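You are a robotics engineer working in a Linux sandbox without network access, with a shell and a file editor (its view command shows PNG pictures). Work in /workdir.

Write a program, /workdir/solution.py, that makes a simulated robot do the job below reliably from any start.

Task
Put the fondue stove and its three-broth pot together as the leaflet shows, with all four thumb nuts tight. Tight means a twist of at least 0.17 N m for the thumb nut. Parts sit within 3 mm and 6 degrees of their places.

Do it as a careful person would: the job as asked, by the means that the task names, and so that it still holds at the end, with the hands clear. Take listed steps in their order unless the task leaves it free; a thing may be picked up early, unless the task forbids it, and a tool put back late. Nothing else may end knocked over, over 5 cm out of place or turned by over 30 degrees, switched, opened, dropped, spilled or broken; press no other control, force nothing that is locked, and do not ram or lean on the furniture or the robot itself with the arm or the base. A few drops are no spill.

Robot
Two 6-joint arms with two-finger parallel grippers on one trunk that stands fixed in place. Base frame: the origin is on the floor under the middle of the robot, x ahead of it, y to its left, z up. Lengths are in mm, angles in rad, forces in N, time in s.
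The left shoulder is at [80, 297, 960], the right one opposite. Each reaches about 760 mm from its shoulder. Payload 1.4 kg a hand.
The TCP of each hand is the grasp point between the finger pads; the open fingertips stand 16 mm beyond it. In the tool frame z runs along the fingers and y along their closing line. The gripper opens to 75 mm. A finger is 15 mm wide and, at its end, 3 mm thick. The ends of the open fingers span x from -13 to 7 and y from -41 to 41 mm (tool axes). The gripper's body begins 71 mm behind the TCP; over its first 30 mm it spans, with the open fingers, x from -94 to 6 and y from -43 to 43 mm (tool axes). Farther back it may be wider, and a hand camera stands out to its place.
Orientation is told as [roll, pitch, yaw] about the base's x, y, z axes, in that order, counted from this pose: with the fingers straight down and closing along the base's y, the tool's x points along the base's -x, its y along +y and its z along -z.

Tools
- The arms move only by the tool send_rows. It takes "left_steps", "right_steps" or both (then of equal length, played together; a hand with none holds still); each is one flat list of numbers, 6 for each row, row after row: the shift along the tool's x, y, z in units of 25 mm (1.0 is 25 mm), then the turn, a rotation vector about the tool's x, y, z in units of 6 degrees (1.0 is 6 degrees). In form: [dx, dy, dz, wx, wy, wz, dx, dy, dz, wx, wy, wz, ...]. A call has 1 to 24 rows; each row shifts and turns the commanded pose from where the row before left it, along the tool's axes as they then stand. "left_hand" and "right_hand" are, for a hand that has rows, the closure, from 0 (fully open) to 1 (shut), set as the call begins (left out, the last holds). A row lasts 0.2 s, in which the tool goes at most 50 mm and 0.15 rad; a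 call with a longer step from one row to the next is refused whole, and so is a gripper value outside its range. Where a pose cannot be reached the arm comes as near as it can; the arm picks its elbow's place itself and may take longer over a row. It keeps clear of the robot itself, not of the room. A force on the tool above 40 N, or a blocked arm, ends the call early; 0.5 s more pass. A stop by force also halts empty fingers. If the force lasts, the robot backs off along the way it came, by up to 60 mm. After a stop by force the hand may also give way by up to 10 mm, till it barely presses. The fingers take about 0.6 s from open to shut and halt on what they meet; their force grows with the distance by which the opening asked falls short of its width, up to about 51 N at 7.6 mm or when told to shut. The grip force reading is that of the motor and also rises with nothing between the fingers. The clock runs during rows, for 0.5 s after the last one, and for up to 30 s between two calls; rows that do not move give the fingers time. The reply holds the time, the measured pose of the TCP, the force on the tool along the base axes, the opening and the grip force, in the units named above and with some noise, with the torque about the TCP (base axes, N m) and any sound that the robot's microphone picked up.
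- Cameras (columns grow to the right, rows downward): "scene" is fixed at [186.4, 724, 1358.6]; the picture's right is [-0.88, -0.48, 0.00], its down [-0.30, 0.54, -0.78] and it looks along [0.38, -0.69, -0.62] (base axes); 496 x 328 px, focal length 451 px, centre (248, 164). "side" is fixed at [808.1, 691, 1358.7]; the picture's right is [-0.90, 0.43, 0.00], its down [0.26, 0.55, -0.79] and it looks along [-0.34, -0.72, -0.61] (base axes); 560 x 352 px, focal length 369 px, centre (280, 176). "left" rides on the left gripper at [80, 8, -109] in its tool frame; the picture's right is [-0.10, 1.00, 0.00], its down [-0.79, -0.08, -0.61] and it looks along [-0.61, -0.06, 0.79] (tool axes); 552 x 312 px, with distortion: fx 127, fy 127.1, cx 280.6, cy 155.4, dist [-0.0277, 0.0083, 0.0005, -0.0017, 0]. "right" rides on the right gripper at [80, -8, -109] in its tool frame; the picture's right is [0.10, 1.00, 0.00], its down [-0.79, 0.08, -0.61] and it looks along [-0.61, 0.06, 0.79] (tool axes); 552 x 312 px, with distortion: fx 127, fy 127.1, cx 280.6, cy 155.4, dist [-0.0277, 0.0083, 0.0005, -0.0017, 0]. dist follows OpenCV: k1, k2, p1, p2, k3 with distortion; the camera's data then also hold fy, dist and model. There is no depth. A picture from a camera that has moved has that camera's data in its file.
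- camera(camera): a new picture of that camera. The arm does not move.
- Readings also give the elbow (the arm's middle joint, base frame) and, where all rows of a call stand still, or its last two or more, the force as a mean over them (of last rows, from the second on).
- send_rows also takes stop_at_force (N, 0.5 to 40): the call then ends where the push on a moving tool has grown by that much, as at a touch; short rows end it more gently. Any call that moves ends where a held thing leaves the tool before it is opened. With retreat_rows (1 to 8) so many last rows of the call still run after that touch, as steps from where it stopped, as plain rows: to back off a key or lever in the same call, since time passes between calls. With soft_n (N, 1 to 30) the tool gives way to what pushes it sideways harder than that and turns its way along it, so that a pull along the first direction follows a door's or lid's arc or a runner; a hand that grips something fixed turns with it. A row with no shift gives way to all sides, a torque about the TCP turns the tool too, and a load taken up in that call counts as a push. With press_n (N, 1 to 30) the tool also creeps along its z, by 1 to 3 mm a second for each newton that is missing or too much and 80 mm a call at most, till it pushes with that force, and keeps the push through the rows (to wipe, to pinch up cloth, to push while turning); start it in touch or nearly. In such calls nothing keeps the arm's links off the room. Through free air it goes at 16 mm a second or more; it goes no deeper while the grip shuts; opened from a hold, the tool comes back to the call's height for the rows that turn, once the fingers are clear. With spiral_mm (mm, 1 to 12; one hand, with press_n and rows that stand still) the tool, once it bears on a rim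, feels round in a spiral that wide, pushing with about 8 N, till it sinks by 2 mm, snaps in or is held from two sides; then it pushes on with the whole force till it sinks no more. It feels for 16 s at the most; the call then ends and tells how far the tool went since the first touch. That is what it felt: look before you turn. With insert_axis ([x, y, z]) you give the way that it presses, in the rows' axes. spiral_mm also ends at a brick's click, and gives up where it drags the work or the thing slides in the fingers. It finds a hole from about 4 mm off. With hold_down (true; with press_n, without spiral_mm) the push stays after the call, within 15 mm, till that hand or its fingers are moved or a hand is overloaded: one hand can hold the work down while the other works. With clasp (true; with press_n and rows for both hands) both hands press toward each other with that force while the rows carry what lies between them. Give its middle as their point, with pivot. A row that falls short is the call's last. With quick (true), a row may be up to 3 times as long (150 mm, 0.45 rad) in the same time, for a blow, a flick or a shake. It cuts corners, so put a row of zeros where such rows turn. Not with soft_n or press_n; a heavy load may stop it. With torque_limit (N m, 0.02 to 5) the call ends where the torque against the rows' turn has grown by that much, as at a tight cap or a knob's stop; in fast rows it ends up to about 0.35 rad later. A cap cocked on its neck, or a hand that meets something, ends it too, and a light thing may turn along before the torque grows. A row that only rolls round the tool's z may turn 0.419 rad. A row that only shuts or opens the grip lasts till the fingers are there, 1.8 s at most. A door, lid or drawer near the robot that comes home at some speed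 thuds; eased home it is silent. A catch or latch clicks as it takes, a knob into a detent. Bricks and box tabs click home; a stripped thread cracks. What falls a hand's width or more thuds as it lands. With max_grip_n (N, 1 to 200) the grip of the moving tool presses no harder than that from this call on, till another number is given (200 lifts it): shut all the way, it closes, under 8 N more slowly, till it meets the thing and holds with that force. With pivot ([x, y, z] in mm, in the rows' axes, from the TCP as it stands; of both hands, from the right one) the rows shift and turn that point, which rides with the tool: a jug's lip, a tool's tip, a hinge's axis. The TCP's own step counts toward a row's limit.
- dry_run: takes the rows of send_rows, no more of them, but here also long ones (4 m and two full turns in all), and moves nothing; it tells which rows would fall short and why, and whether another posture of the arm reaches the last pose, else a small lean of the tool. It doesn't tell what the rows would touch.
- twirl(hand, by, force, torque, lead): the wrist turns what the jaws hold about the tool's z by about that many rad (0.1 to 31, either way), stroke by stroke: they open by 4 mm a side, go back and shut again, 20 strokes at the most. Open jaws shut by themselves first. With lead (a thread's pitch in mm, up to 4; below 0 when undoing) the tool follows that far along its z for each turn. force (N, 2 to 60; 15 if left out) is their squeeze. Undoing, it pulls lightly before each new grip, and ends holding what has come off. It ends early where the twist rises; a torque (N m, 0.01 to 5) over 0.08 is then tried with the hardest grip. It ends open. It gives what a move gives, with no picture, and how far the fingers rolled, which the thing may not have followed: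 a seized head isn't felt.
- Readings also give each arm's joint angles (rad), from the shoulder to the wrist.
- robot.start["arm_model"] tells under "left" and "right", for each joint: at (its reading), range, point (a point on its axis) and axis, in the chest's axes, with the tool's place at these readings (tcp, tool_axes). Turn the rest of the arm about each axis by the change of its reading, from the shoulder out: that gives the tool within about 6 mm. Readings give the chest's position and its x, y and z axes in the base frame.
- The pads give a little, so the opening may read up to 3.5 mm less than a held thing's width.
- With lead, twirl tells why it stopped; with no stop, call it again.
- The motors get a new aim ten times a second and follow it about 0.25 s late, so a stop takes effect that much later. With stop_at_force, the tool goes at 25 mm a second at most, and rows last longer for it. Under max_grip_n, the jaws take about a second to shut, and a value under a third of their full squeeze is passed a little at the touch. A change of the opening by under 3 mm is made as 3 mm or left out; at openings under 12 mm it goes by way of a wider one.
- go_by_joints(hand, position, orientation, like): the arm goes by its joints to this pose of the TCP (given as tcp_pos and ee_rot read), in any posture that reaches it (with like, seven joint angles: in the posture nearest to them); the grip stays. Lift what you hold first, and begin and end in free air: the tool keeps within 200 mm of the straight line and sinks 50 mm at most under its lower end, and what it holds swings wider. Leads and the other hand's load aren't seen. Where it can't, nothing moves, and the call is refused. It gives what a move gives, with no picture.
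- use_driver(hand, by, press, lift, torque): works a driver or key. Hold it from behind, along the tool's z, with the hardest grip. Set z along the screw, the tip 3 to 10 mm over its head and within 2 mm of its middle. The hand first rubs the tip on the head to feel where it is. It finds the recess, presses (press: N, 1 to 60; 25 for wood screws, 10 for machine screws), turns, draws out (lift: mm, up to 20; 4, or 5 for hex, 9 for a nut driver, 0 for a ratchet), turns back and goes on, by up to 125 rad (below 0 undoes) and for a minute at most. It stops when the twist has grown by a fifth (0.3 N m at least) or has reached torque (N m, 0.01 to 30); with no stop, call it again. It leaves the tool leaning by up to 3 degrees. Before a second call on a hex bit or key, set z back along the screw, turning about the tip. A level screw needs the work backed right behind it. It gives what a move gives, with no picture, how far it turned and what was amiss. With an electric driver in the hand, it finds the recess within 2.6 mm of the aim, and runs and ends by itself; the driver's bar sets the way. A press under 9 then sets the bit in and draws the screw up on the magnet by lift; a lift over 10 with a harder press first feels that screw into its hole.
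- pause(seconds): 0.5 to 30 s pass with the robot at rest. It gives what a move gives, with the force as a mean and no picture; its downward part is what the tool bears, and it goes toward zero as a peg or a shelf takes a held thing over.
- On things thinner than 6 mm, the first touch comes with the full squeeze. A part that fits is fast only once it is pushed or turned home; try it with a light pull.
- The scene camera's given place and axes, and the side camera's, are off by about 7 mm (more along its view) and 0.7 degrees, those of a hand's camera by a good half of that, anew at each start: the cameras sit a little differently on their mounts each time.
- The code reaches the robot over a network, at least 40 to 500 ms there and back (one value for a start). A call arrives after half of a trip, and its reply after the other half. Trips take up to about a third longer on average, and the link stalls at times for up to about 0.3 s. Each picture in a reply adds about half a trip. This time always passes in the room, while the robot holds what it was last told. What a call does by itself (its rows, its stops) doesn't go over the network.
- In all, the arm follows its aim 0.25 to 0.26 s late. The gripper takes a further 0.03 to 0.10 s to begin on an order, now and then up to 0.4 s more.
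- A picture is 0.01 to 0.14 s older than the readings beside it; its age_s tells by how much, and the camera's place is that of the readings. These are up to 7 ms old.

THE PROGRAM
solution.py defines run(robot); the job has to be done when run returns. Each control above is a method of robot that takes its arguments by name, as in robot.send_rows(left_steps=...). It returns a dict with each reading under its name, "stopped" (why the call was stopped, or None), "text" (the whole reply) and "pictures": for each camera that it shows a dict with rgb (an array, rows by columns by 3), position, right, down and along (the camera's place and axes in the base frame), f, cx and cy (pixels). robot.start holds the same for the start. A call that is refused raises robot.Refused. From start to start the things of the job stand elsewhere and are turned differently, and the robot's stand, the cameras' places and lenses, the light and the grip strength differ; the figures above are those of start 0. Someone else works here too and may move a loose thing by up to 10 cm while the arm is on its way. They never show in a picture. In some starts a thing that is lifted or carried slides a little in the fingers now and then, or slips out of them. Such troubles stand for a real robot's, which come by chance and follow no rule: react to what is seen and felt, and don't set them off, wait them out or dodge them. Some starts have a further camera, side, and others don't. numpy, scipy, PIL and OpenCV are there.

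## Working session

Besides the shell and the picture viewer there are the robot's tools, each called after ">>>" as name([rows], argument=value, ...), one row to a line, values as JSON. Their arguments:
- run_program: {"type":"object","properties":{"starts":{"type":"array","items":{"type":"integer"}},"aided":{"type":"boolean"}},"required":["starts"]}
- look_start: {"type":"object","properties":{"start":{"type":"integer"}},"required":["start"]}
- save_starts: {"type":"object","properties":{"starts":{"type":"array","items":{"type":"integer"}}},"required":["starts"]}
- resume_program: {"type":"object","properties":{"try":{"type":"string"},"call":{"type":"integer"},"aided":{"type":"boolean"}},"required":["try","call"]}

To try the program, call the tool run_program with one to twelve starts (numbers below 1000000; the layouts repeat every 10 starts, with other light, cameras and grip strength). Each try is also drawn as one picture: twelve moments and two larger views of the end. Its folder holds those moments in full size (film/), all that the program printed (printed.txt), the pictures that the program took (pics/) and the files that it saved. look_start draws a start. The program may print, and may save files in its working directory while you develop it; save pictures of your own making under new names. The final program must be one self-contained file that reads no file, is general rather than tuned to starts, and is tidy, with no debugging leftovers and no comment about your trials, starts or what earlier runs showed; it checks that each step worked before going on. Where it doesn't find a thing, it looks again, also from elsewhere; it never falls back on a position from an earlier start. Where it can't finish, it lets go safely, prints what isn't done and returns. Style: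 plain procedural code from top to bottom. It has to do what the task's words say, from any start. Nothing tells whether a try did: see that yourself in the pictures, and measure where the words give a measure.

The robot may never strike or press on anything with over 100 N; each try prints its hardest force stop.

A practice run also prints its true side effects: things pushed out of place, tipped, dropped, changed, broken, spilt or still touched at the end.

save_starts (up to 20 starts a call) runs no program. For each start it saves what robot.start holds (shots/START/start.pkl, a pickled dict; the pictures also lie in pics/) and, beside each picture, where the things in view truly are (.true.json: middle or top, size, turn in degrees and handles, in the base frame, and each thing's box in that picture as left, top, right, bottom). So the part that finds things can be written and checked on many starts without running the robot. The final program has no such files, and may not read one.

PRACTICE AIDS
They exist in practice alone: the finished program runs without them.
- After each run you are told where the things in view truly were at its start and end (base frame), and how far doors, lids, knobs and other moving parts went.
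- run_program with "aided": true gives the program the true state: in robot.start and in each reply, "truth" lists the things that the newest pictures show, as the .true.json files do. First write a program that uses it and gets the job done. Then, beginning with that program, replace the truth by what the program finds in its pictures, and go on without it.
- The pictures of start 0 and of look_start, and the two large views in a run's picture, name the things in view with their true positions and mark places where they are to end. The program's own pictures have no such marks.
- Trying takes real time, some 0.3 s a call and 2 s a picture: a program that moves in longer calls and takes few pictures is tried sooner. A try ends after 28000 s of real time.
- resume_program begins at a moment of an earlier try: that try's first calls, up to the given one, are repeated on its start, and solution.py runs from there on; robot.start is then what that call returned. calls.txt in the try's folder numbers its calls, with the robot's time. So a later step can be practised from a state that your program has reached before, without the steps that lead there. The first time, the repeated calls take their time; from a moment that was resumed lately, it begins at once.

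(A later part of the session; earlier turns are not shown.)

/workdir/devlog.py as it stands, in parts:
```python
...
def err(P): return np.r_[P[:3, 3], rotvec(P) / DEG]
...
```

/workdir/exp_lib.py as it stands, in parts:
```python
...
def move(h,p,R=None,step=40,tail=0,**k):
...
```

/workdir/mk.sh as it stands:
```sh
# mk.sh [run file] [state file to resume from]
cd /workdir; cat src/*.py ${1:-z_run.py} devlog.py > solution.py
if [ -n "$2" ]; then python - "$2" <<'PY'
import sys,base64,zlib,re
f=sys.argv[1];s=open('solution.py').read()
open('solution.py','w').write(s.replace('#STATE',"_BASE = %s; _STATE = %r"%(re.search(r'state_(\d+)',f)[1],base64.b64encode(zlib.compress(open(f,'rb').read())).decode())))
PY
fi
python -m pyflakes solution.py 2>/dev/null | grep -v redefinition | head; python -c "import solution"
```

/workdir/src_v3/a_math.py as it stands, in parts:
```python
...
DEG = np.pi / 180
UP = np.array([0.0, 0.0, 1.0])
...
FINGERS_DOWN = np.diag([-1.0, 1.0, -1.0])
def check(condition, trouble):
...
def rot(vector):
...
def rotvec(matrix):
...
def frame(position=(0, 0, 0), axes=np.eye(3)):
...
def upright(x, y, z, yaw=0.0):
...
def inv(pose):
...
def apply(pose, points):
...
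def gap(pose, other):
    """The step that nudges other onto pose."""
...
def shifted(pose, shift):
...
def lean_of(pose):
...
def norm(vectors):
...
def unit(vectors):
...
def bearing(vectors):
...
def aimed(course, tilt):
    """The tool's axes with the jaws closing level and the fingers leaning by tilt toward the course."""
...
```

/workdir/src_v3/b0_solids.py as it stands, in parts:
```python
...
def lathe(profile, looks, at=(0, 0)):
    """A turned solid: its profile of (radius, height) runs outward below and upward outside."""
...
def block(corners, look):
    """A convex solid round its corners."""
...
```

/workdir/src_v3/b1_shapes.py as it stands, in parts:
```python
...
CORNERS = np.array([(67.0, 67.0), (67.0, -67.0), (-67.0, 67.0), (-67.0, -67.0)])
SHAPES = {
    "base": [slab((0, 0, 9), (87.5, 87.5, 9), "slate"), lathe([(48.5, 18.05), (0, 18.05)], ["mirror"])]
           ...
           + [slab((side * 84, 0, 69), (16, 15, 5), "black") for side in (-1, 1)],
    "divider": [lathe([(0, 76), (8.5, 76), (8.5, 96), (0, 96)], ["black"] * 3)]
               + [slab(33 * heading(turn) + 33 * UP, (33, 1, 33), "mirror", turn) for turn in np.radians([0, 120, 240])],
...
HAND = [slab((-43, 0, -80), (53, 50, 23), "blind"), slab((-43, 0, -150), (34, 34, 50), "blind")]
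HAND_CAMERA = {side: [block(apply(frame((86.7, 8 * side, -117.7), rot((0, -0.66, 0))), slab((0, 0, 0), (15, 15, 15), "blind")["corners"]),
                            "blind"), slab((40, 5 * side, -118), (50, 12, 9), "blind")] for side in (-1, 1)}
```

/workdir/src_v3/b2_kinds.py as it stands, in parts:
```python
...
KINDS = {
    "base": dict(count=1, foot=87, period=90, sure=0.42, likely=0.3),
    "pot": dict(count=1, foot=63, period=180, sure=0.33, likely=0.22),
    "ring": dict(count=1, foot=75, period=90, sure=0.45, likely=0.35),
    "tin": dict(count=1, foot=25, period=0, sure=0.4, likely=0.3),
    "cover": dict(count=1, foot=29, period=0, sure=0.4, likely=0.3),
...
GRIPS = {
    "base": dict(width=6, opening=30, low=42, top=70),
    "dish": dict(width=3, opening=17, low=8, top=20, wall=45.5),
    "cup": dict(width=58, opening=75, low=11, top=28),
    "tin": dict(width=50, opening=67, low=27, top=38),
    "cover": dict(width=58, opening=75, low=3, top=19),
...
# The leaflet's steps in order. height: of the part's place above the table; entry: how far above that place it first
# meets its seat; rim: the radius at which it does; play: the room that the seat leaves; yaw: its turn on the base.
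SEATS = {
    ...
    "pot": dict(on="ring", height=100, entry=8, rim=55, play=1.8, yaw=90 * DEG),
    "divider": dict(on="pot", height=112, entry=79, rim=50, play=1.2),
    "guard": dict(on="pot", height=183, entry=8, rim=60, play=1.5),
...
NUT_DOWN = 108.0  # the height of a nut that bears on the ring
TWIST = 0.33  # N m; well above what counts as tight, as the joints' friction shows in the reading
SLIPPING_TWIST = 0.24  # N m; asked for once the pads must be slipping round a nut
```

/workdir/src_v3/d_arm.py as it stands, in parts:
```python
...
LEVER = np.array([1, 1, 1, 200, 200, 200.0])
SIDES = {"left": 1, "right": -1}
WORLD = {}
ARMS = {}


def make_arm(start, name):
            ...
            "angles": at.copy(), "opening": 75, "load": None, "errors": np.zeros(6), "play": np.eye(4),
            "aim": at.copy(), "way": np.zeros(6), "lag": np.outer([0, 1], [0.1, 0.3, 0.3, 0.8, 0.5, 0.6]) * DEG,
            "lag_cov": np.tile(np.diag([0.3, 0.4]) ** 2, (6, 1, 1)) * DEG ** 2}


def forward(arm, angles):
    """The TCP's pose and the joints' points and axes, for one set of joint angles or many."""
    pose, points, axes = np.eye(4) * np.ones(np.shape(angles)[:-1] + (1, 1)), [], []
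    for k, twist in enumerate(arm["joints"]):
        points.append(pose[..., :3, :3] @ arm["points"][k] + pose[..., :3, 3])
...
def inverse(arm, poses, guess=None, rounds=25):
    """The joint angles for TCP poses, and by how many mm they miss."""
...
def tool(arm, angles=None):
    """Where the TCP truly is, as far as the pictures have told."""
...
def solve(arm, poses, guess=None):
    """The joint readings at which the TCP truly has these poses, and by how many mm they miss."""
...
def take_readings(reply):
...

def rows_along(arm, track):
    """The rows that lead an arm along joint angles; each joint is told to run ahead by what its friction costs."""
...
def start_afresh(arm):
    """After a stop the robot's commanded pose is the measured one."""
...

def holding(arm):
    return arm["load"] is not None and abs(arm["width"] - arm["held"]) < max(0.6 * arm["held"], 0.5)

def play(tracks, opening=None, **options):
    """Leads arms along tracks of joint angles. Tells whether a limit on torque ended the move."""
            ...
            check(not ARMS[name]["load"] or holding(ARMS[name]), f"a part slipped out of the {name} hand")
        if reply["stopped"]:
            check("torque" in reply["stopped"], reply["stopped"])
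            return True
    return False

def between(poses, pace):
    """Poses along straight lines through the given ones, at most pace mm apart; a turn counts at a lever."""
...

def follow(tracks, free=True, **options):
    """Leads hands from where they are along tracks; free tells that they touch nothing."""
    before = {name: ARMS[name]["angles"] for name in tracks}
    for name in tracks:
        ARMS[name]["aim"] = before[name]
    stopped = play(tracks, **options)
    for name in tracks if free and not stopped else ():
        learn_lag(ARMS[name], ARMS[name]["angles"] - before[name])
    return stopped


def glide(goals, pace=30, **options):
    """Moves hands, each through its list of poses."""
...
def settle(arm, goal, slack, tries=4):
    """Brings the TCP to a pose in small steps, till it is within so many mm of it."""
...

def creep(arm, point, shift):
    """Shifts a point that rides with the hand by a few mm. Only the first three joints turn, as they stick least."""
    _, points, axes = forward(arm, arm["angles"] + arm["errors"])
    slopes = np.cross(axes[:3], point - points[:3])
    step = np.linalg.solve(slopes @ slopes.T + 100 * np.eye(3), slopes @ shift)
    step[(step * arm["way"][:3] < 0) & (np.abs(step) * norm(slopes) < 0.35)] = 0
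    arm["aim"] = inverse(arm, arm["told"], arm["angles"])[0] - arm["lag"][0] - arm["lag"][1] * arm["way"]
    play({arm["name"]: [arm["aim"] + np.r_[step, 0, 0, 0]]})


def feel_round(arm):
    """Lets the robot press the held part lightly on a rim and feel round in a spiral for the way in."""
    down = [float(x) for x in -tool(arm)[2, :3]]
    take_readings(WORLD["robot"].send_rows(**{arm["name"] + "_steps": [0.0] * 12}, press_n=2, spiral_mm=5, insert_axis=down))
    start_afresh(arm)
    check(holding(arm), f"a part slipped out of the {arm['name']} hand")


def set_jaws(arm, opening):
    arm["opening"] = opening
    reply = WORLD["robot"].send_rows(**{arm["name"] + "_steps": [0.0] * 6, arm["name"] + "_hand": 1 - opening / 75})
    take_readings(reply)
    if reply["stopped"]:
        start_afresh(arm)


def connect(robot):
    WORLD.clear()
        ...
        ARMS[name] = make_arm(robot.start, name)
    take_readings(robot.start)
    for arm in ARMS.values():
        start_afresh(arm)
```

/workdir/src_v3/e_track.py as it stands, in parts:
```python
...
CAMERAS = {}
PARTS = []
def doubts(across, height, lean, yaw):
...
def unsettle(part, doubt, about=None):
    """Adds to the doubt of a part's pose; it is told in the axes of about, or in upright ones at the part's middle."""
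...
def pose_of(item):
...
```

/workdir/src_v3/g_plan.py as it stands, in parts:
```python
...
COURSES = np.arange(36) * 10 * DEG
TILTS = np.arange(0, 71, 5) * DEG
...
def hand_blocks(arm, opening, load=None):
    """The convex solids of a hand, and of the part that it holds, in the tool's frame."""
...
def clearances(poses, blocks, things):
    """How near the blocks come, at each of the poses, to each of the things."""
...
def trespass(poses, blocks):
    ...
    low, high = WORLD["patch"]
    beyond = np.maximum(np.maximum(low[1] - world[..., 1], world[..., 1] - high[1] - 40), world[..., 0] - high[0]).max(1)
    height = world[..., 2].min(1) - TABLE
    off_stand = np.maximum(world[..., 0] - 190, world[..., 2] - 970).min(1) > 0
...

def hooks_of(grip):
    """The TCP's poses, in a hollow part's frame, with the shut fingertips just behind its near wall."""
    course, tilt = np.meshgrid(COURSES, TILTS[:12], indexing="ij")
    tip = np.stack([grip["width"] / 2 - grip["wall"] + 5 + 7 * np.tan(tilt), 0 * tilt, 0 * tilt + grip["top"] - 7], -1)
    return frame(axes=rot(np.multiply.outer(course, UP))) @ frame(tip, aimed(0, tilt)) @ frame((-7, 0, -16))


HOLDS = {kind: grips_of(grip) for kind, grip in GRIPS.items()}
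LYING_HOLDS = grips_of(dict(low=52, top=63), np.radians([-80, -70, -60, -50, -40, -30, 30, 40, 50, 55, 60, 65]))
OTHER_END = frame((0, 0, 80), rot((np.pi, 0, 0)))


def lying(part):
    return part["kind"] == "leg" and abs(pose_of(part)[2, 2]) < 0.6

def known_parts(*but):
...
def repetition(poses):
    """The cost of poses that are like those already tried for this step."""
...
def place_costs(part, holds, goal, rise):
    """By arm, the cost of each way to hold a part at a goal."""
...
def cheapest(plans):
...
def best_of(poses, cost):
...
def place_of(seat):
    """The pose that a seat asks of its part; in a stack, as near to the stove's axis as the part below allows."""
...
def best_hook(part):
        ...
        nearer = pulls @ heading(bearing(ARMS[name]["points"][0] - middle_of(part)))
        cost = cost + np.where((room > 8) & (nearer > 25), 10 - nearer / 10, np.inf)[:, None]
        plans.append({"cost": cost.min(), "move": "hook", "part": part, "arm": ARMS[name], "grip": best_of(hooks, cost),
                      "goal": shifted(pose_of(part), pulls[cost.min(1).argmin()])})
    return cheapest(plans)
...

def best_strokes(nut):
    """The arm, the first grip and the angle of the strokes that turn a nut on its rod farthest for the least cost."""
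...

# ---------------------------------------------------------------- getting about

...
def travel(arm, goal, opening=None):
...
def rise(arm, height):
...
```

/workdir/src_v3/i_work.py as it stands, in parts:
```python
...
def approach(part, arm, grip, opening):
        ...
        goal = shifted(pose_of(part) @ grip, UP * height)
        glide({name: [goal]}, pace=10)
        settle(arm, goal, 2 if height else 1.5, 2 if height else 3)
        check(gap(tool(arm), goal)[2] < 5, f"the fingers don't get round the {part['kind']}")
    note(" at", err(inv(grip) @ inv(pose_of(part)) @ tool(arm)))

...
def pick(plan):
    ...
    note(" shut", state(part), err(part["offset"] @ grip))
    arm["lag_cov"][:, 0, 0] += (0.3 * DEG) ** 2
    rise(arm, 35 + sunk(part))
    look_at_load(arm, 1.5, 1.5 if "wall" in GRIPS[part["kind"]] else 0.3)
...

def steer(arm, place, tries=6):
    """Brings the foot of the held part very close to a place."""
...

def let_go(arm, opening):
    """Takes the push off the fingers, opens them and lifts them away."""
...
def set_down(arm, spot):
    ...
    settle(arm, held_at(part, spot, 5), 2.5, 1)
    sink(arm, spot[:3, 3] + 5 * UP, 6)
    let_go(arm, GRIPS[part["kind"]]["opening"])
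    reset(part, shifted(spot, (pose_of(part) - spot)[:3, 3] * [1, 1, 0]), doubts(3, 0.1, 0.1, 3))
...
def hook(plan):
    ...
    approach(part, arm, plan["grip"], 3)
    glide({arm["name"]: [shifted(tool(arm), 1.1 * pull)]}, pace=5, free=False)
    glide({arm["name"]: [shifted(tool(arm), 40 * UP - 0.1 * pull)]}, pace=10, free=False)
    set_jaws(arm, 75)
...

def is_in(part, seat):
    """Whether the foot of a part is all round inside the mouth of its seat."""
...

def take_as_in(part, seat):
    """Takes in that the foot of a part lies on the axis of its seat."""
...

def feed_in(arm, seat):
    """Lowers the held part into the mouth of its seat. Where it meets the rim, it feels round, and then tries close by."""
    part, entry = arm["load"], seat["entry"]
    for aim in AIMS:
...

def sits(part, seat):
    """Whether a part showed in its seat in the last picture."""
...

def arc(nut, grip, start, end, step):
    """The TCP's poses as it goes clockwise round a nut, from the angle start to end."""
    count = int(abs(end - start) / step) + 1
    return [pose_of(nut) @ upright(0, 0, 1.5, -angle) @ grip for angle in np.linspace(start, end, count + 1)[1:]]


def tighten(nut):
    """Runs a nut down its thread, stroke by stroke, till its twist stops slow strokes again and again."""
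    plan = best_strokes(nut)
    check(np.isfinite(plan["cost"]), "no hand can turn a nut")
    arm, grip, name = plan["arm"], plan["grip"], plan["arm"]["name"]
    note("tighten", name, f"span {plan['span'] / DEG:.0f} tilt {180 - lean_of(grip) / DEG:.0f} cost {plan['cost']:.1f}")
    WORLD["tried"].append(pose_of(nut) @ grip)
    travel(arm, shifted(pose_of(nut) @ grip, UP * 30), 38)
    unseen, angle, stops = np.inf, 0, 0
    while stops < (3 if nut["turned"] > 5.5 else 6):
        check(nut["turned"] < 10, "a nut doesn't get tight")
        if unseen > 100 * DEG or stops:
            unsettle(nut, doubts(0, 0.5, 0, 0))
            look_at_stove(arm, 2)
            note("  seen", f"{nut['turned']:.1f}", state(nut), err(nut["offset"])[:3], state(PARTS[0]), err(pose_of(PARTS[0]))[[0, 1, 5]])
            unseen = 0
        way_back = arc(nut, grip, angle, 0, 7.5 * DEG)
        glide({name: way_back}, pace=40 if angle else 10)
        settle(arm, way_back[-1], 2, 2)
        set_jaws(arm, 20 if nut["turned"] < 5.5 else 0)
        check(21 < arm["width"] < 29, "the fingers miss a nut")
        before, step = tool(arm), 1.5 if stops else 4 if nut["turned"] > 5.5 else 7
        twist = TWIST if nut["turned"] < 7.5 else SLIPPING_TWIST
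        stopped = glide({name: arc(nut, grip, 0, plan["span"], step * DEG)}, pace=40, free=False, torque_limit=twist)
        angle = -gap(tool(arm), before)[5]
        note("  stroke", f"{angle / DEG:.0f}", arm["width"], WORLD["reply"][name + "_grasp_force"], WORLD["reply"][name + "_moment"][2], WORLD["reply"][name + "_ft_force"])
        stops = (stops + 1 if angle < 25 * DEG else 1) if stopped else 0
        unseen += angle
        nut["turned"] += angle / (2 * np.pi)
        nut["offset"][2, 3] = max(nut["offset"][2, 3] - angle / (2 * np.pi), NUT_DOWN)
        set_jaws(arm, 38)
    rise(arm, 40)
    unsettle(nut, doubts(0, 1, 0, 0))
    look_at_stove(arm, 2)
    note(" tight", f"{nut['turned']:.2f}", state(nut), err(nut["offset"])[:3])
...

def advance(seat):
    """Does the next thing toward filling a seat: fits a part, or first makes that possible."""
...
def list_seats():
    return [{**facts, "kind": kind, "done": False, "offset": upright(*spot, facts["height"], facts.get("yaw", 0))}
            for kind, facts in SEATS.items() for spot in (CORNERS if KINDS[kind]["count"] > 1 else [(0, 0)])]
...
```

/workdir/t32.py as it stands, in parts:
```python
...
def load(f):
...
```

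```bash
cd /workdir && python - <<'EOF'
import re
def sub(f, a, b):
    s = open(f).read(); assert s.count(a) == 1, (f, a, s.count(a)); open(f, 'w').write(s.replace(a, b))
def between(f, start, end, new):
    s = open(f).read(); i = s.index(start); j = s.index(end, i); open(f, 'w').write(s[:i] + new + s[j:])
f = 'src/d_arm.py'
sub(f, 'SIDES = {"left": 1, "right": -1}\n', '''SIDES = {"left": 1, "right": -1}
DEAD_BANDS = np.array([0.05, 0.32, 0.1, 0.65, 0.35, 0.45]) * DEG  # how far friction holds each joint back
SCATTER = np.array([0.08, 0.15, 0.3, 0.25, 0.2, 0.2]) * DEG  # how far off its forecast a joint comes to rest
''')
between(f, '            "aim": at.copy(), "way"', '\n\n\ndef forward', '''            "told": None, "way": np.zeros(6), "sag": np.zeros(6), "sag_variance": np.full(6, (0.3 * DEG) ** 2)}''')
between(f, 'def rows_along', 'def holding', '''def commanded(arm):
    """The pose that the robot was last told to hold. After a stop that isn't known, and a move by the joints sets it anew."""
    if arm["told"] is None:
        robot, name = WORLD["robot"], arm["name"]
        arm["told"], arm["way"] = forward(arm, arm["angles"] + arm["sag"])[0], np.zeros(6)
        turn = Rotation.from_matrix(arm["told"][:3, :3] @ FINGERS_DOWN.T).as_euler("xyz")
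        try:
            take_readings(robot.go_by_joints(hand=name, position=arm["told"][:3, 3].tolist(), orientation=turn.tolist(),
                                             like=WORLD["reply"][name + "_joint angles"]))
        except robot.Refused:
            arm["told"] = forward(arm, arm["angles"])[0]
    return arm["told"]


def rows_along(arm, orders):
    """The rows that command an arm to one set of joint angles after the other."""
    rows, pose = [], commanded(arm)
    for ahead in forward(arm, orders)[0]:
        step = inv(pose) @ ahead
        row = np.r_[step[:3, 3], rotvec(step)]
        row /= max(1, norm(row[:3]) / 49, norm(row[3:]) / 0.148)
        pose = pose @ frame(row[:3], rot(row[3:]))
        rows += np.r_[row[:3] / 25, row[3:] / (6 * DEG)].tolist()
    arm["told"] = pose
    return rows


def orders_for(arm, track):
    """The joint angles to command for a track: each joint has to run ahead by what its load and its friction cost."""
    orders, steps = [], np.diff(np.vstack([arm["angles"], track]), axis=0)
    commanded(arm)
    for angles, step in zip(track, steps):
        arm["way"] = np.clip(arm["way"] + step / (0.04 * DEG), -1, 1)
        orders.append(angles + arm["sag"] + DEAD_BANDS * arm["way"])
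    return np.array(orders)


def learn_sag(arm, travel):
    """Refines, after a move in free air, how far each joint sags under its load."""
    lag = inverse(arm, arm["told"], arm["angles"])[0] - arm["angles"] - arm["sag"]
    moved = np.abs(travel) > 0.15 * DEG
    surprise = lag - np.where(moved, DEAD_BANDS * arm["way"], np.clip(lag, -DEAD_BANDS, DEAD_BANDS))
    arm["sag_variance"] += (0.4 * SCATTER) ** 2 + (0.004 * norm(travel)) ** 2
    gain = arm["sag_variance"] / (arm["sag_variance"] + SCATTER ** 2)
    arm["sag"] += gain * np.clip(surprise, -2 * DEG, 2 * DEG)
    arm["sag_variance"] *= 1 - gain * moved


''')
between(f, 'def play(', 'def between', '''def play(orders, opening=None, **options):
    """Commands arms through their lists of joint angles. Tells whether a limit on torque ended the move."""
    count = max(map(len, orders.values())) + 1
    for first in range(0, count, 24):
        for name, angles in orders.items():
            numbers = np.minimum(np.arange(first, min(first + 24, count)), len(angles) - 1)
            options[name + "_steps"] = rows_along(ARMS[name], angles[numbers])
            if opening is not None:
                ARMS[name]["opening"] = opening
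                options[name + "_hand"] = 1 - opening / 75
        reply = WORLD["robot"].send_rows(**options)
        take_readings(reply)
        for name in orders if reply["stopped"] or "out of reach" in reply["text"] else ():
            ARMS[name]["told"] = None
        for name in orders:
            check(not ARMS[name]["load"] or holding(ARMS[name]), f"a part slipped out of the {name} hand")
        if reply["stopped"]:
            check("torque" in reply["stopped"], reply["stopped"])
            return True
    return False


''')
between(f, 'def follow(', 'def glide', '''def follow(tracks, free=True, **options):
    """Leads hands from where they are along tracks of joint angles; free tells that they touch nothing."""
    before = {name: ARMS[name]["angles"] for name in tracks}
    stopped = play({name: orders_for(ARMS[name], track) for name, track in tracks.items()}, **options)
    for name, angles in before.items():
        if free and ARMS[name]["told"] is not None:
            learn_sag(ARMS[name], ARMS[name]["angles"] - angles)
    return stopped


''')
between(f, 'def creep(', 'def set_jaws', '''def creep(arm, point, shift):
    """Shifts a point that rides with the hand by a few mm, and tells how far it should have gone.

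    Only the first three joints turn, as they stick least, and the shoulder never turns back upward."""
    order = inverse(arm, commanded(arm), arm["angles"])[0]
    _, points, axes = forward(arm, arm["angles"] + arm["errors"])
    slopes, weights = np.cross(axes[:3], point - points[:3]), np.array([1, 1, 0.1])
    down = -np.sign(slopes[1, 2])
    for _ in range(2):
        step = np.linalg.solve(slopes * weights @ slopes.T + 100 * np.eye(3), slopes * weights @ shift)
        slopes[1] *= step[1] * down >= 0
    order[:3] += step
    order[1] += (down - arm["way"][1]) * DEAD_BANDS[1]
    arm["way"][1] = down
    play({arm["name"]: order[None]})
    return step @ slopes


def feel_round(arm):
    """Lets the robot press the held part lightly on a rim and feel round in a spiral for the way in."""
    rows = {arm["name"] + "_steps": [0.0] * 12}
    take_readings(WORLD["robot"].send_rows(**rows, press_n=2, spiral_mm=4, insert_axis=(-tool(arm)[2, :3]).tolist()))
    arm["told"] = None
    check(holding(arm), f"a part slipped out of the {arm['name']} hand")


''')
sub(f, '''    if reply["stopped"]:
        start_afresh(arm)
''', '''    if reply["stopped"]:
        arm["told"] = None
''')
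sub(f, '''    take_readings(robot.start)
    for arm in ARMS.values():
        start_afresh(arm)
''', '''    take_readings(robot.start)
''')
EOF
cat > ed.py <<'EOF'
def sub(f, a, b):
    f='src/'+f+'.py' if '.' not in f else f
    s = open(f).read(); assert s.count(a) == 1, (f, a, s.count(a)); open(f, 'w').write(s.replace(a, b))
def between(f, start, end, new):
    f='src/'+f+'.py' if '.' not in f else f
    s = open(f).read(); i = s.index(start); j = s.index(end, i) if end else len(s); open(f, 'w').write(s[:i] + new + s[j:])
EOF
cat > t40.py <<'EOF'
# offsets at probes that counted as in, by kind
import glob,re,sys,numpy as np,collections
np.set_printoptions(precision=1,suppress=True,linewidth=170)
R=collections.defaultdict(list)
for d in sorted(glob.glob(f'runs/{sys.argv[1]}*')):
    N=open(d+'/notes.txt').read().split('\n')
    for i,l in enumerate(N):
        m=re.match(r'\d+  probe (\w+) ([\d.]+)/(\d+) \[(.*)\]',l)
        if m:
            nxt=next(x for x in N[i+1:] if not re.match(r'\d+ +(regain|STOP|REACH)',x))
            v=np.array(m[4].split(),float);R[m[1],'felt' not in nxt].append((np.hypot(*v[:2]),v[2],np.hypot(*v[3:5]),float(m[2])))
for k,v in sorted(R.items()):
    v=np.array(v);print(k,len(v),'off',np.sort(v[:,0])[-6:],'tilt',np.sort(v[:,2])[-3:],'sup',(100*np.sort(v[:,3])[:3]).round())
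EOF
python t40.py 015; head -c 1500 calib.py; echo; head -c 1800 t22.py; cat t13.py | head -c 2500
```

```text
('cover', False) 3 off [1.2 2.1 4.2] tilt [0.2 0.3 0.9] sup [ 90.  97. 100.]
('cover', True) 6 off [0.7 0.7 1.2 1.8 1.8 3.8] tilt [0.5 0.9 1.2] sup [87. 90. 94.]
('cup', False) 15 off [4.1 4.3 4.6 4.6 5.2 6.7] tilt [ 1.8  7.4 10.7] sup [59. 60. 64.]
('cup', True) 5 off [0.4 0.4 1.  1.  1.4] tilt [0.5 0.6 1.1] sup [82. 90. 92.]
('dish', False) 10 off [1.7 2.2 2.3 3.1 3.7 5.7] tilt [0.8 1.2 3.1] sup [65. 70. 78.]
('dish', True) 5 off [0.9 0.9 1.  1.3 1.8] tilt [0.9 1.  1. ] sup [64. 69. 75.]
('divider', False) 1 off [3.2] tilt [0.8] sup [69.]
('divider', True) 6 off [0.2 1.7 2.2 3.4 4.8 6. ] tilt [1.6 2.3 3.1] sup [40. 49. 49.]
('guard', True) 3 off [1.2 1.3 1.5] tilt [0.4 0.9 1. ] sup [64. 65. 71.]
('leg', False) 19 off [2.5 2.6 2.6 3.1 4.  4.1] tilt [0.8 0.9 0.9] sup [78. 84. 87.]
('leg', True) 20 off [1.3 1.3 1.3 1.6 2.2 3.2] tilt [2.2 2.2 2.5] sup [83. 83. 87.]
('nut', False) 21 off [ 3.9  4.   4.   4.2 11.2 14.4] tilt [4.2 6.8 9.8] sup [60. 77. 81.]
('nut', True) 12 off [0.6 0.7 0.8 1.1 1.5 1.8] tilt [1.5 1.6 2.5] sup [56. 71. 78.]
('pot', False) 3 off [1.  1.5 3.3] tilt [0.2 0.2 0.6] sup [72. 74. 79.]
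('pot', True) 4 off [0.8 1.3 1.7 1.9] tilt [1.  1.1 1.2] sup [60. 72. 85.]
('ring', False) 4 off [0.3 0.5 0.7 2.6] tilt [0.2 0.4 0.7] sup [95. 96. 96.]
('ring', True) 5 off [0.2 0.5 0.8 0.9 1. ] tilt [0.9 1.  1.2] sup [92. 93. 94.]
('snuffer', False) 3 off [1.6 3.  4.8] tilt [0.1 0.4 1.9] sup [77. 89. 99.]
('snuffer', True) 6 off [0.5 0.6 2.3 2.5 3.7 4. ] tilt [0.5 0.7 0.8] sup [67. 67. 69.]
('tin', False) 4 off [0.3 1.5 2.  6.2] tilt [0.5 0.5 0.6] sup [79. 81. 87.]
('tin', True) 6 off [0.3 0.8 0.9 1.2 1.2 1.2] tilt [1.5 1.5 1.8] sup [74. 75. 76.]
# calib.py kinds runs... : least-squares corrections of the lathe profiles from logged close views
exec(open('t22.py').read().split("if __name__")[0])
kinds=sys.argv[1].split(',');data={k:[d[:3] for d in gather(k,RUNS,25,.0 if k=='guard' else .45)] for k in kinds}
for kind in kinds:
    D=data[kind][::max(1,len(data[kind])//30)];shape=SHAPES[kind]
    lath=[s for s in shape if 'profile' in s];groups={}
    for s in lath: groups.setdefault(s['profile'].tobytes(),[]).append(s)
    groups=list(groups.values());V0=np.concatenate([g[0]['profile'] for g in groups]);N=2*len(V0)+1
    for it in range(5):
        H=np.zeros((N,N));b=np.zeros(N);sups=[]
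        for v,T,k in D:
            e=expected_edges(v,T,[k])
            if len(e['worth'])<10: continue
            miss,w=match_edges(v,e,4 if it<2 else 2.5);sups.append((e['worth']*(w>.3*e['worth'])*(abs(miss)<1)).sum()/e['worth'].sum());w=w/(1+(miss/.7)**2)/.5**2
            A=np.zeros((len(miss),N));P=T[k]['pose'];sl=e['slope']@P[:3,:3];o=0
            for g in groups:
                pr=g[0]['profile']
                for s in g:
                    q=e['local']-s['at'];r=norm(q[:,:2]);rz=np.c_[r,q[:,2]];sr=(sl[:,:2]*q[:,:2]).sum(1)/np.maximum(r,1e-6);done=np.zeros(len(r),bool)
                    for j,p in enumerate(pr):
                        m=(norm(rz-p)<1e-4)&~done;A[m,o+2*j]=sr[m];A[m,o+2*j+1]=sl[m,2];done|=m
                    for j in range(len(pr)-1):
                        d=pr[j+1]-pr[j];t=(rz-pr[j])@d/(d@d);m=(nor
# fit profile parameters with poses pinned by physics; per-view nuisance small
exec(open('dev.py').read())
from scipy.optimize import minimize
def gather(kind,runs,least=15,sup0=.5,far=230):
    out=[]
    for run,a,b in runs:
        L=loadlog(run);S=pickle.load(open(f'runs/{run}/seen.pkl','rb'))
        for n,s in S.items():
            if not a<=n<=b or s['tool'] is None: continue
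            base=[P for k,P,*_ in s['things'] if k=='base']
            for j,(k,P,sup,sh,_) in enumerate(s['things']):
                if k!=kind or not sh or sh<least or sup<sup0 or norm(P[:3,3]-s['pose'][:3,3])>far or not base: continue
                q=inv(base[0])@P;seated=False
                if abs(P[2,3]-TABLE)<.7: P=upright(*P[:2,3],TABLE,yaw_of(P))
                elif kind in('nut','leg') and norm(abs(q[:2,3])-67)<3 and q[2,3]<SEATS[kind]['height']+1.5: P=base[0]@upright(*np.sign(q[:2,3])*67,q[2,3] if kind=='nut' else 18);seated=True
                elif kind not in('nut','leg') and norm(q[:2,3])<4 and abs(q[2,3]-SEATS[kind]['height'])<3: P=base[0]@upright(*q[:2,3]*(kind!='ring'),SEATS[kind]['height'],yaw_of(q));seated=True
                else: continue
                v=make_view(next(iter(L[n][2]['pictures'].values())));v['pose']=s['pose'];v['blinds']=[dict(shape=HAND,pose=s['tool'])]
                T=[dict(kind=kk,pose=PP,shape=SHAPES[kk] if kk!='finger' else FINGERS[1 if y>0 else -1]) for kk,PP,_,_,y in s['things']];T[j]['pose']=P
                out.append((v,T,j,seated))
    return out
def refit(v,T,j,shape,doubt,reaches=(3,2,2)):
    T=[dict(t) for t in T];T[j]['shape']=shape;P0=T[j]['pose'];x=np.zeros(6);sup=0
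    for reach in reaches:
        e=expected_edges(v,T,[j])
        if len(e['worth'])<8: return None
        miss,w=match_edges(v,e,reach);sup=(e['worth']*(w>.import re,traceback as _tb
exec(open('dev.py').read())
O=[]
def err(P): return P[:2,3]
def print_(*a): pass
def note(*a): O.append(' '.join(str(np.round(x).astype(int)) if isinstance(x,np.ndarray) else str(x) for x in a).replace('cost ','').replace('tilt ','t').replace('right','R').replace('left','L'))
def pick(plan):
    plan['arm']['load_']=plan['part']
def put(arm,seat): arm['load_'].update(carrier=PARTS[0],offset=seat['offset'].copy(),seat=seat)
def set_down(arm,spot): arm['load_'].update(offset=spot)
def hook(plan): plan['part']['offset']=plan['goal']
def tighten(nut):
    p=best_strokes(nut);O.append(f"[{p['arm']['name'][0]} span {p['span']/DEG:.0f} t{np.arccos(-p['grip'][2,2])/DEG:.0f} c{p['cost']:.1f}]" if np.isfinite(p['cost']) else '[NONE]')
def free_hands(): pass
def search(): pass
def review(): pass
def grasp(part,arm,grip,op):
    part['offset']=shifted(part['offset'],np.array([float(x) for x in O[-1].split('[')[-1][:-1].split()]));raise RuntimeError('')
def setup(i):
    L=loadlog(f'007_start1{i}');g=views_of(L);next(g);O.clear()
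    for k,P in truth(i): PARTS.append(enlist(dict(kind=k,shape=SHAPES[k],carrier=None,offset=P,found=True,seat=None),np.zeros(6)))
    pts=np.concatenate([apply(pose_of(p),SKINS[p['kind']]) for p in PARTS]);WORLD.update(patch=(pts.min(0),pts.max(0)),hull=ConvexHull(pts[:,:2]).equations)
    WORLD.update(seats=list_seats(), tried=[], draws=0, first_place=pose_of(PARTS[0])[:3, 3])
    if len(named('nut'))<4: WORLD['seats'].pop(13)
if __name__=='__main__':
  for i in map(int,sys.argv[1:]):
    t0=time.time();setup(i);_p=print;print=print_;assemble();print=_p
    print(i,'| '.join(re.sub(r'^fit (\w\w\w)\w* \[.*?\]',r'\1',o) for o in O),f'{time.time()-t0:.0f}s',flush=True)
```

```bash
cd /workdir && python - <<'EOF'
exec(open('ed.py').read())
f='i_work'
sub(f,'''        glide({name: [goal]}, pace=10)
        settle(arm, goal, 2 if height else 1.5, 2 if height else 3)
        check(gap(tool(arm), goal)[2] < 5, f"the fingers don't get round the {part['kind']}")
''','''        check(solve(arm, goal, arm["angles"])[1] < 1, f"the {part['kind']} is out of reach")
        glide({name: [goal]}, pace=10)
        settle(arm, goal, 2 if height else 1.5, 3)
        check(norm(gap(tool(arm), goal)[:3]) < 6, f"the fingers don't get round the {part['kind']}")
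''')
sub(f,'''    arm["lag_cov"][:, 0, 0] += (0.3 * DEG) ** 2
    rise(arm, 35''','''    arm["sag_variance"] += (0.3 * DEG) ** 2
    rise(arm, 35''')
sub(f,'''    arm["lag_cov"][:, 0, 0] += (0.3 * DEG) ** 2
    rise(arm, 42''','''    arm["sag_variance"] += (0.3 * DEG) ** 2
    rise(arm, 42''')
between(f,'def steer(','def let_go','''def sink(arm, place, depth, play):
    """Lowers the held part's foot onto a place in small steps, and on till it is stopped or has gone so deep.

    Below the place it is steered only where it is off by more than the play."""
    foot, owed = pose_of(arm["load"])[:3, 3], 0
    for _ in range(24):
        aside, height = (place - foot)[:2], foot[2] - place[2]
        if owed > 3.2 or height < -depth:
            break
        if height > 0:
            due = creep(arm, foot, np.r_[0.7 * aside, -np.clip(height + 1.8 - 4 * max(0, norm(aside) - 0.5), 0, 1.8)])
        else:
            due = creep(arm, foot, np.r_[0.7 * unit(aside) * np.clip(norm(aside) - play, 0, 1.5), -1.8])
        above, foot = foot, pose_of(arm["load"])[:3, 3]
        owed = 0.75 * owed + (foot - above - due)[2]


''')
sub(f,'''    sink(arm, spot[:3, 3] + 5 * UP, 6)
''','''    sink(arm, spot[:3, 3] + 8 * UP, 9, 5)
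''')
sub(f,'''    glide({arm["name"]: [shifted(tool(arm), 1.1 * pull)]}, pace=5, free=False)
''','''    press = -5 * UP * (lean_of(plan["grip"]) < 123 * DEG)
    glide({arm["name"]: [shifted(tool(arm), press), shifted(tool(arm), press + 1.1 * pull)]}, pace=5, free=False)
''')
between(f,'def is_in(','def take_as_in','''def is_in(part, seat, slack):
    """Whether the foot of a part is all round inside the mouth of its seat, and within so many mm of its axis."""
    off, entry = gap(pose_of(part), place_of(seat)), seat["entry"]
    depth = entry - seat["bevel"] - off[2] - min(entry / 12, 1) * seat["rim"] * norm(off[3:5])
    return norm(off[:2]) < slack and depth > min(3.5, 0.5 * entry)


def astray(part, seat):
    """Whether a part lies too far off or too much aslant for a small spiral to find its seat."""
    off = gap(pose_of(part), place_of(seat))
    return norm(off[:2]) > 5.5 or norm(off[3:5]) > 6 * DEG


''')
between(f,'def feed_in(','def sits','''def feed_in(arm, seat, aim):
    """Lowers the held part into the mouth of its seat, feeling round where it meets the rim. Tells whether it went in."""
    part, entry = arm["load"], seat["entry"]
    settle(arm, held_at(part, place_of(seat), entry + 10), 1.3, 3)
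    look_at_stove(arm, 1)
    settle(arm, held_at(part, place_of(seat), entry + 9), 1.6, 2)
    sight = bearing(pose_of(part)[:3, 3] - pose_of(CAMERAS[arm["name"]])[:3, 3])
    mouth = place_of(seat)[:3, 3] + rot(UP * sight) @ np.r_[np.multiply(aim, 1 + seat["bevel"] / 3), entry + 1]
    note("  above", *where(part, seat))
    sink(arm, mouth, 1 + min(entry, 8) + 1.5 * seat["bevel"], seat["play"] + seat["bevel"])
    note("  sunk", *where(part, seat))
    look_at_stove(arm, 1 + seat["bevel"] / 2)
    note(" probe", *where(part, seat))
    if is_in(part, seat, 5.5) or astray(part, seat) or seat["bevel"]:
        return is_in(part, seat, 5.5)
    feel_round(arm)
    note("  felt", *where(part, seat))
    unsettle(PARTS[0], doubts(4, 0, 0, 2))
    if is_in(part, seat, 13):
        take_as_in(part, seat)
    look_at_stove(arm, 2.5)
    note(" spiral", *where(part, seat), state(PARTS[0]), err(pose_of(PARTS[0]))[[0, 1, 5]])
    return is_in(part, seat, 9)


def lower(arm, seat):
    """Lets the held part down in its seat to just above its place. Tells whether it went without catching."""
    part, rest = arm["load"], 0.08 * seat["entry"]
    for stride in (15 if seat["bevel"] else 45, 45, 45, 45):
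        height = gap(pose_of(part), place_of(seat))[2]
        if height < rest + 2:
            break
        take_as_in(part, seat)
        glide({arm["name"]: [held_at(part, place_of(seat), max(rest, height - stride))]}, pace=7, free=False)
        if height > 15:
            look_at_stove(arm, 1.5)
        note("  lower", *where(part, seat), WORLD["reply"][arm["name"] + "_ft_force"])
        if seat["bevel"] and (absent(part) or astray(part, seat)):
            return False
    return True


def centre(arm, seat):
    """Draws the held part in its seat toward the stove's axis."""
    take_as_in(arm["load"], seat)
    for _ in range(2):
        foot = pose_of(arm["load"])[:3, 3]
        shift = apply(pose_of(PARTS[0]), seat["offset"][:3, 3]) + 0.5 * UP - foot
        if norm(shift * [1, 1, 0.4]) > 0.7:
            creep(arm, foot, np.clip(shift * [0.8, 0.8, 1], -3, [3, 3, 0]))
    note("  centred", *where(arm["load"], seat))


def insert(arm, seat):
    """Gets the held part into its seat; where it catches, it is lifted and tried close by. Tells whether it is down."""
    part = arm["load"]
    for aim in AIMS:
        if feed_in(arm, seat, aim) and lower(arm, seat):
            down = gap(pose_of(part), place_of(seat))[2] < 0.08 * seat["entry"] + 5
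            if down and KINDS[part["kind"]]["count"] == 1:
                centre(arm, seat)
            return down
        glide({arm["name"]: [shifted(tool(arm), UP * (10 + sunk(part)))]}, pace=5, free=False)
        look_at_stove(arm, 3)
    check(False, f"the {part['kind']} doesn't go into its seat")


''')
sub(f,'''    feed_in(arm, seat)
    down = lower(arm, seat)
''','''    down = insert(arm, seat)
''')
sub(f,'''    return [{**facts, "kind": kind,''','''    return [{"bevel": 0, **facts, "kind": kind,''')
between(f,'def arc(','def advance','''def arc(nut, grip, start, end, step):
    """The TCP's poses as it goes clockwise round a nut, from the angle start to end, sinking a little."""
    angles = np.linspace(start, end, int(abs(end - start) / step) + 2)[1:]
    return [turning_pose(nut) @ upright(0, 0, 0.5 - 0.5 * angle, -angle) @ grip for angle in angles]


def tighten(nut):
    """Runs a nut down its thread, stroke by stroke, till its twist stops slow strokes again and again."""
    plan = best_strokes(nut)
    check(np.isfinite(plan["cost"]), "no hand can turn a nut")
    arm, grip, name = plan["arm"], plan["grip"], plan["arm"]["name"]
    note("tighten", name, f"span {plan['span'] / DEG:.0f} tilt {180 - lean_of(grip) / DEG:.0f} cost {plan['cost']:.1f}")
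    WORLD["tried"].append(turning_pose(nut) @ grip)
    travel(arm, shifted(turning_pose(nut) @ grip, UP * 33), 38)
    unseen, angle, stops = np.inf, 0, 0
    while stops < (3 if nut["turned"] > 5.5 else 6):
        check(nut["turned"] < 10, "a nut doesn't get tight")
        if unseen > 100 * DEG or stops:
            look_at_nut(arm, nut)
            unseen = 0
        way_back = arc(nut, grip, angle, 0, 7.5 * DEG)
        glide({name: way_back}, pace=40 if angle else 10)
        settle(arm, way_back[-1], 2, 3)
        check(norm(gap(tool(arm), way_back[-1])[:3]) < 5, "the fingers don't get round a nut")
        set_jaws(arm, 20 if nut["turned"] < 5.5 else 0)
        check(21 < arm["width"] < 29, "the fingers miss a nut")
        before, step = tool(arm), 1.5 if stops else 4 if nut["turned"] > 5.5 else 7
        twist = TWIST if nut["turned"] < 7.5 else SLIPPING_TWIST
        stopped = glide({name: arc(nut, grip, 0, plan["span"], step * DEG)}, pace=40, free=False, torque_limit=twist)
        angle = -gap(tool(arm), before)[5]
        note("  stroke", f"{angle / DEG:.0f}", arm["width"], WORLD["reply"][name + "_grasp_force"], WORLD["reply"][name + "_moment"][2], WORLD["reply"][name + "_ft_force"])
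        stops = (stops + 1 if angle < 25 * DEG else 1) if stopped else 0
        unseen += angle
        nut["turned"] += angle / (2 * np.pi)
        nut["offset"][2, 3] = max(nut["offset"][2, 3] - angle / (2 * np.pi), NUT_DOWN)
        set_jaws(arm, 38)
    rise(arm, 40)
    look_at_nut(arm, nut)
    note(" tight", f"{nut['turned']:.2f}", state(nut), err(nut["offset"])[:3])
    check(nut["offset"][2, 3] < NUT_DOWN + 2.5, "a nut is stuck on its thread")


''')
sub(f,'def arc(','''def look_at_nut(arm, nut):
    """Looks how far down its rod a nut is, and seeks it if it isn't there."""
    unsettle(nut, doubts(0, 0.5, 0, 0))
    view = look_at_stove(arm, 2)
    note("  seen", f"{nut['turned']:.1f}", state(nut), err(nut["offset"])[:3], state(PARTS[0]), err(pose_of(PARTS[0]))[[0, 1, 5]])
    if absent(nut) and nut["turned"] < 2:
        rise(arm, 40)
        regain(nut, look_at_stove(arm, 3), doubts(1, 2, 1, 0))
        if absent(nut):
            nut["seat"] = None
            look_for(nut, arm, view)
        check(False, "a nut doesn't show on its rod")


def arc(''')
f='g_plan'
between(f,'def best_strokes','# ---------------------------------------------------------------- getting','''def turning_pose(nut):
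    """The pose at which the fingers take a nut on its rod, however far down it is."""
    return shifted(pose_of(nut), UP * (NUT_DOWN + 2.5 - nut["offset"][2, 3]))


def best_strokes(nut):
    """The arm, the first grip and the angle of the strokes that turn a nut on its rod farthest for the least cost."""
    plans, poses = [], turning_pose(nut) @ HOLDS["nut"]
    for name, cost in place_costs(nut, HOLDS["nut"], turning_pose(nut), 33).items():
        room = clearances(poses.reshape(-1, 4, 4), HAND + HAND_CAMERA[SIDES[name]], known_parts()).min(1)
        cost = cost + 15 * np.maximum(7 - room, 0).reshape(cost.shape)
        for count in range(3, 14):
            mean = np.mean([np.roll(cost, k, 0) for k in range(count)], 0) + 25 / count + 2 * TILTS[:, None] ** 2
            mean += repetition(poses) / 2
            plans.append({"cost": mean.min(), "arm": ARMS[name], "span": COURSES[count - 1], "grip": best_of(HOLDS["nut"], mean)})
    return cheapest(plans)


''')
between(f,'def hooks_of','HOLDS = ','''def hooks_of(grip):
    """The TCP's poses, in a hollow part's frame, with the shut fingertips just behind its near wall.

    A hand that lies flat reaches farthest; rolled, it keeps its camera off the table."""
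    course, tilt, roll = np.meshgrid(COURSES, TILTS, np.radians([0, -45, 45]), indexing="ij")
    slope = np.tan(tilt + np.abs(roll) / 7)
    depth = np.clip(10 / (slope + 0.1), 3, 7)
    tip = np.stack([grip["width"] / 2 - grip["wall"] + 5 + depth * slope, 0 * tilt, grip["top"] - depth], -1)
    corner = np.stack([0 * roll + 7, -3.8 * np.sign(roll), 0 * roll + 16], -1)
    hand = frame(tip, aimed(0, tilt) @ rot(np.multiply.outer(roll, UP))) @ frame(-corner)
    return frame(axes=rot(np.multiply.outer(course, UP))) @ hand


''')
sub(f,'''        cost = cost + np.where((room > 8) & (nearer > 25), 10 - nearer / 10, np.inf)[:, None]
''','''        cost = cost + np.where((room > 8) & (nearer > 25), 10 - nearer / 10, np.inf)[:, None, None] + [0, 2, 2]
''')
sub(f,'pulls[cost.min(1).argmin()]','pulls[cost.min((1, 2)).argmin()]')
sub(f,'''    beyond = np.maximum(np.maximum(low[1] - world[..., 1], world[..., 1] - high[1] - 40), world[..., 0] - high[0]).max(1)
''','''    beyond = np.max([3 * (low[1] + 15 - world[..., 1]), world[..., 1] - high[1] - 40, world[..., 0] - high[0]], (0, 2))
''')
f='b2_kinds'
sub(f,'''"divider": dict(on="pot", height=112, entry=79, rim=50, play=1.2),''','''"divider": dict(on="pot", height=112, entry=79, rim=50, play=1.2, bevel=4.5),''')
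sub(f,'''play: the room that the seat leaves; yaw: its turn on the base.''','''play: the room that the seat leaves; yaw: its turn on the base;
# bevel: the height of a bevel at its foot that leads it in.''')
f='b1_shapes'
between(f,'    "divider": [','    "guard"','''    "divider": [lathe([(0, 67), (8.6, 67), (8.6, 96), (0, 96)], ["black"] * 3)]
               + [block(apply(upright(0, 0, 0, turn), BLADE), "mirror") for turn in np.radians([0, 120, 240])],
''')
sub(f,'SHAPES = {','BLADE = [(x, y, z) for x, z in ((0, 0), (60.8, 0), (65.2, 4.4), (65.2, 64), (0, 64)) for y in (-1, 1)]\nSHAPES = {')
EOF
bash mk.sh; cat dev.py; cat > t41.py <<'EOF'
exec(open('dev.py').read())
H=hooks_of(GRIPS['dish'])
arm=dict(name='left')
for t in (0,6,11,12,13,14):
  for r in range(3):
    P=H[0,t,r];B=hand_blocks(arm,3)
    tips=apply(P,np.r_[B[0]['corners'],B[3]['corners']]);body=apply(P,np.concatenate([b['corners'] for b in B[1:3]+B[4:]]))
    c=clearances(P[None],B,[dict(kind='dish',carrier=None,offset=np.eye(4))])
    print(t*5,r,P[:3,3].round(1),'tip',tips[tips[:,2].argmin()].round(1),'body z',body[:,2].min().round(1),'clear',c.round(1))
EOF
python t41.py
```

```text
import pickle,glob,json,sys,time,os
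SRC=sorted(glob.glob('/workdir/src/*.py'))
for f in SRC: exec(compile(open(f).read(),f,'exec'))
np.set_printoptions(precision=2,suppress=True,linewidth=170)
NAMES={'steel drip dish':'dish','black burner cup':'cup','blue fuel tin':'tin','brass flame cover':'cover','snuffer lid':'snuffer','wooden leg':'leg','black support ring':'ring','red enamel pot':'pot','three-way divider':'divider','splash guard':'guard','thumb nut':'nut'}
BASES=[(551,-50),(601,0),(651,0),(651,-100),(601,-100),(601,-150),(501,-50),(601,-50),(601,-50),(501,-100)]
def truth(i):
    T=[('base',upright(*BASES[i%10],TABLE))]
    for f in sorted(glob.glob(f'shots/{i%10}/pics/*.true.json')+glob.glob(f'shots/{i%10+10}/pics/*.true.json')):
        for t in json.load(open(f))['things']:
            k=NAMES[t['name']];P=upright(*t['centre'][:2],TABLE,t['yaw']*DEG)
            if k=='divider': P=P@upright(0,-16.5,0,np.pi/2)
            if not any(kk==k and norm(PP[:3,3]-P[:3,3])<5 for kk,PP in T): T.append((k,P))
    return T
def draw(view,things=None,s=2,flip=True):
    im=cv2.resize(np.clip(view['rgb'],0,255).astype(np.uint8)[...,::-1],None,fx=s,fy=s,interpolation=cv2.INTER_CUBIC)
    if things:
        e=expected_edges(view,things,range(len(things)))
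        for p in e['pixel']: cv2.circle(im,tuple(int(round(x*16)) for x in (p+.5)*s-.5),10 if s<4 else 16,(0,255,0),-1,cv2.LINE_AA,4)
    return im[::-1,::-1].copy() if flip and view['focal'][0]<200 else im
def grid(ims,cols,out='v/m.png'):
    h=max(i.shape[0] for i in ims);w=max(i.shape[1] for i in ims);rows=-(-len(ims)//cols)
    M=np.zeros((h*rows,w*cols,3),np.uint8)
    for k,i in enumerate(ims): M[k//cols*h:k//cols*h+i.shape[0],k%cols*w:k%cols*w+i.shape[1]]=i
    cv2.imwrite(out,M)
def loadlog(run):
    L=pickle.load(open(f'runs/{run}/log.pkl','rb'))
    F={c:sorted(glob.glob(f'runs/{run}/pics/*_{c}.png'),key=lambda f:int(os.path.basename(f).split('_')[0])) for c in('left','right','scene','side')}
    for n,(name,k,r) in enumerate(L):
        for c,p in r.get('pictures',{}).items():
            p['file']=F[c].pop(0)
            if 'rgb' not in p: p['rgb']=cv2.imread(p['file'])[...,::-1]
    return L
class Replay:
    Refused=RuntimeError
    def __init__(s,L): s.L=L;s.start=L[0][2];s.n=0
    def __getattr__(s,name):
        def f(**k):
            s.n+=1
            if s.n>=len(s.L) or s.L[s.n][0]!=name: raise SystemExit(f'replay ends at {s.n}')
            return s.L[s.n][2]
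        return f
def views_of(L):
    """take the views of a log in turn"""
    R=Replay(L);connect(R);start_tracking(R.start);yield None
    for n in range(1,len(L)):
        if L[n][0]=='camera':
            R.n=n-1;v=take_view(L[n][1]['camera']);v['n']=n;yield v
        elif 'left_tcp_pos' in L[n][2]: take_readings(L[n][2])
def scatter(groups,xr,yr,title='',size=200):
    im=np.full((size,size,3),255,np.uint8);f=lambda x,y:(int((x-xr[0])/(xr[1]-xr[0])*size),int(size-(y-yr[0])/(yr[1]-yr[0])*size))
    cv2.line(im,f(xr[0],0),f(xr[1],0),(200,)*3);cv2.line(im,f(0,yr[0]),f(0,yr[1]),(200,)*3);cv2.rectangle(im,(0,0),(size-1,size-1),(0,0,0))
    for X,c in zip(groups,((0,0,255),(255,0,0),(0,160,0),(0,0,0))):
        for x,y in X: cv2.circle(im,f(x,y),1,c,-1)
    cv2.putText(im,title,(3,12),0,.4,(0,0,0));return im
0 0 [-32.   0.  29.] tip [-39.   -1.5  13. ] body z 39.7 clear [[2.5]]
0 1 [-30.6   2.3  29. ] tip [-34.5  -3.7  13. ] body z 39.7 clear [[2.5]]
0 2 [-30.6  -2.3  29. ] tip [-36.6   1.6  13. ] body z 39.7 clear [[2.5]]
30 0 [-36.9   0.   30.4] tip [-35.   -1.5  13. ] body z 36.1 clear [[2.7]]
30 1 [-35.2   2.3  30.7] tip [-33.8   0.   13. ] body z 34.4 clear [[2.6]]
30 2 [-35.2  -2.3  30.7] tip [-33.8   0.   13. ] body z 34.4 clear [[2.6]]
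55 0 [-38.7   0.   28.4] tip [-29.7  -1.5  13.5] body z 9.1 clear [[2.5]]
55 1 [-38.2   2.3  30.3] tip [-29.5   0.   14.8] body z 20.6 clear [[1.8]]
55 2 [-38.2  -2.3  30.3] tip [-29.5   0.   14.8] body z 27.3 clear [[1.8]]
60 0 [-39.9   0.   28.6] tip [-29.5  -1.5  14.5] body z -4.5 clear [[2.2]]
60 1 [-39.5   2.3  30.4] tip [-29.4   0.   15.8] body z 10.0 clear [[1.5]]
60 2 [-39.5  -2.3  30.4] tip [-29.4   0.   15.8] body z 19.8 clear [[1.5]]
65 0 [-41.    0.   28.7] tip [-29.4  -1.5  15.5] body z -18.1 clear [[1.9]]
65 1 [-40.6   2.3  30.4] tip [-29.3   0.   16.7] body z -2.5 clear [[1.3]]
65 2 [-40.6  -2.3  30.4] tip [-29.3   0.   16.7] body z 7.8 clear [[1.3]]
70 0 [-42.    0.   28.5] tip [-29.4  -1.5  16.5] body z -31.5 clear [[1.5]]
70 1 [-39.    2.3  29.6] tip [-26.6   0.   17. ] body z -16.1 clear [[0.7]]
70 2 [-39.   -2.3  29.6] tip [-26.6   0.   17. ] body z -5.4 clear [[0.7]]
```

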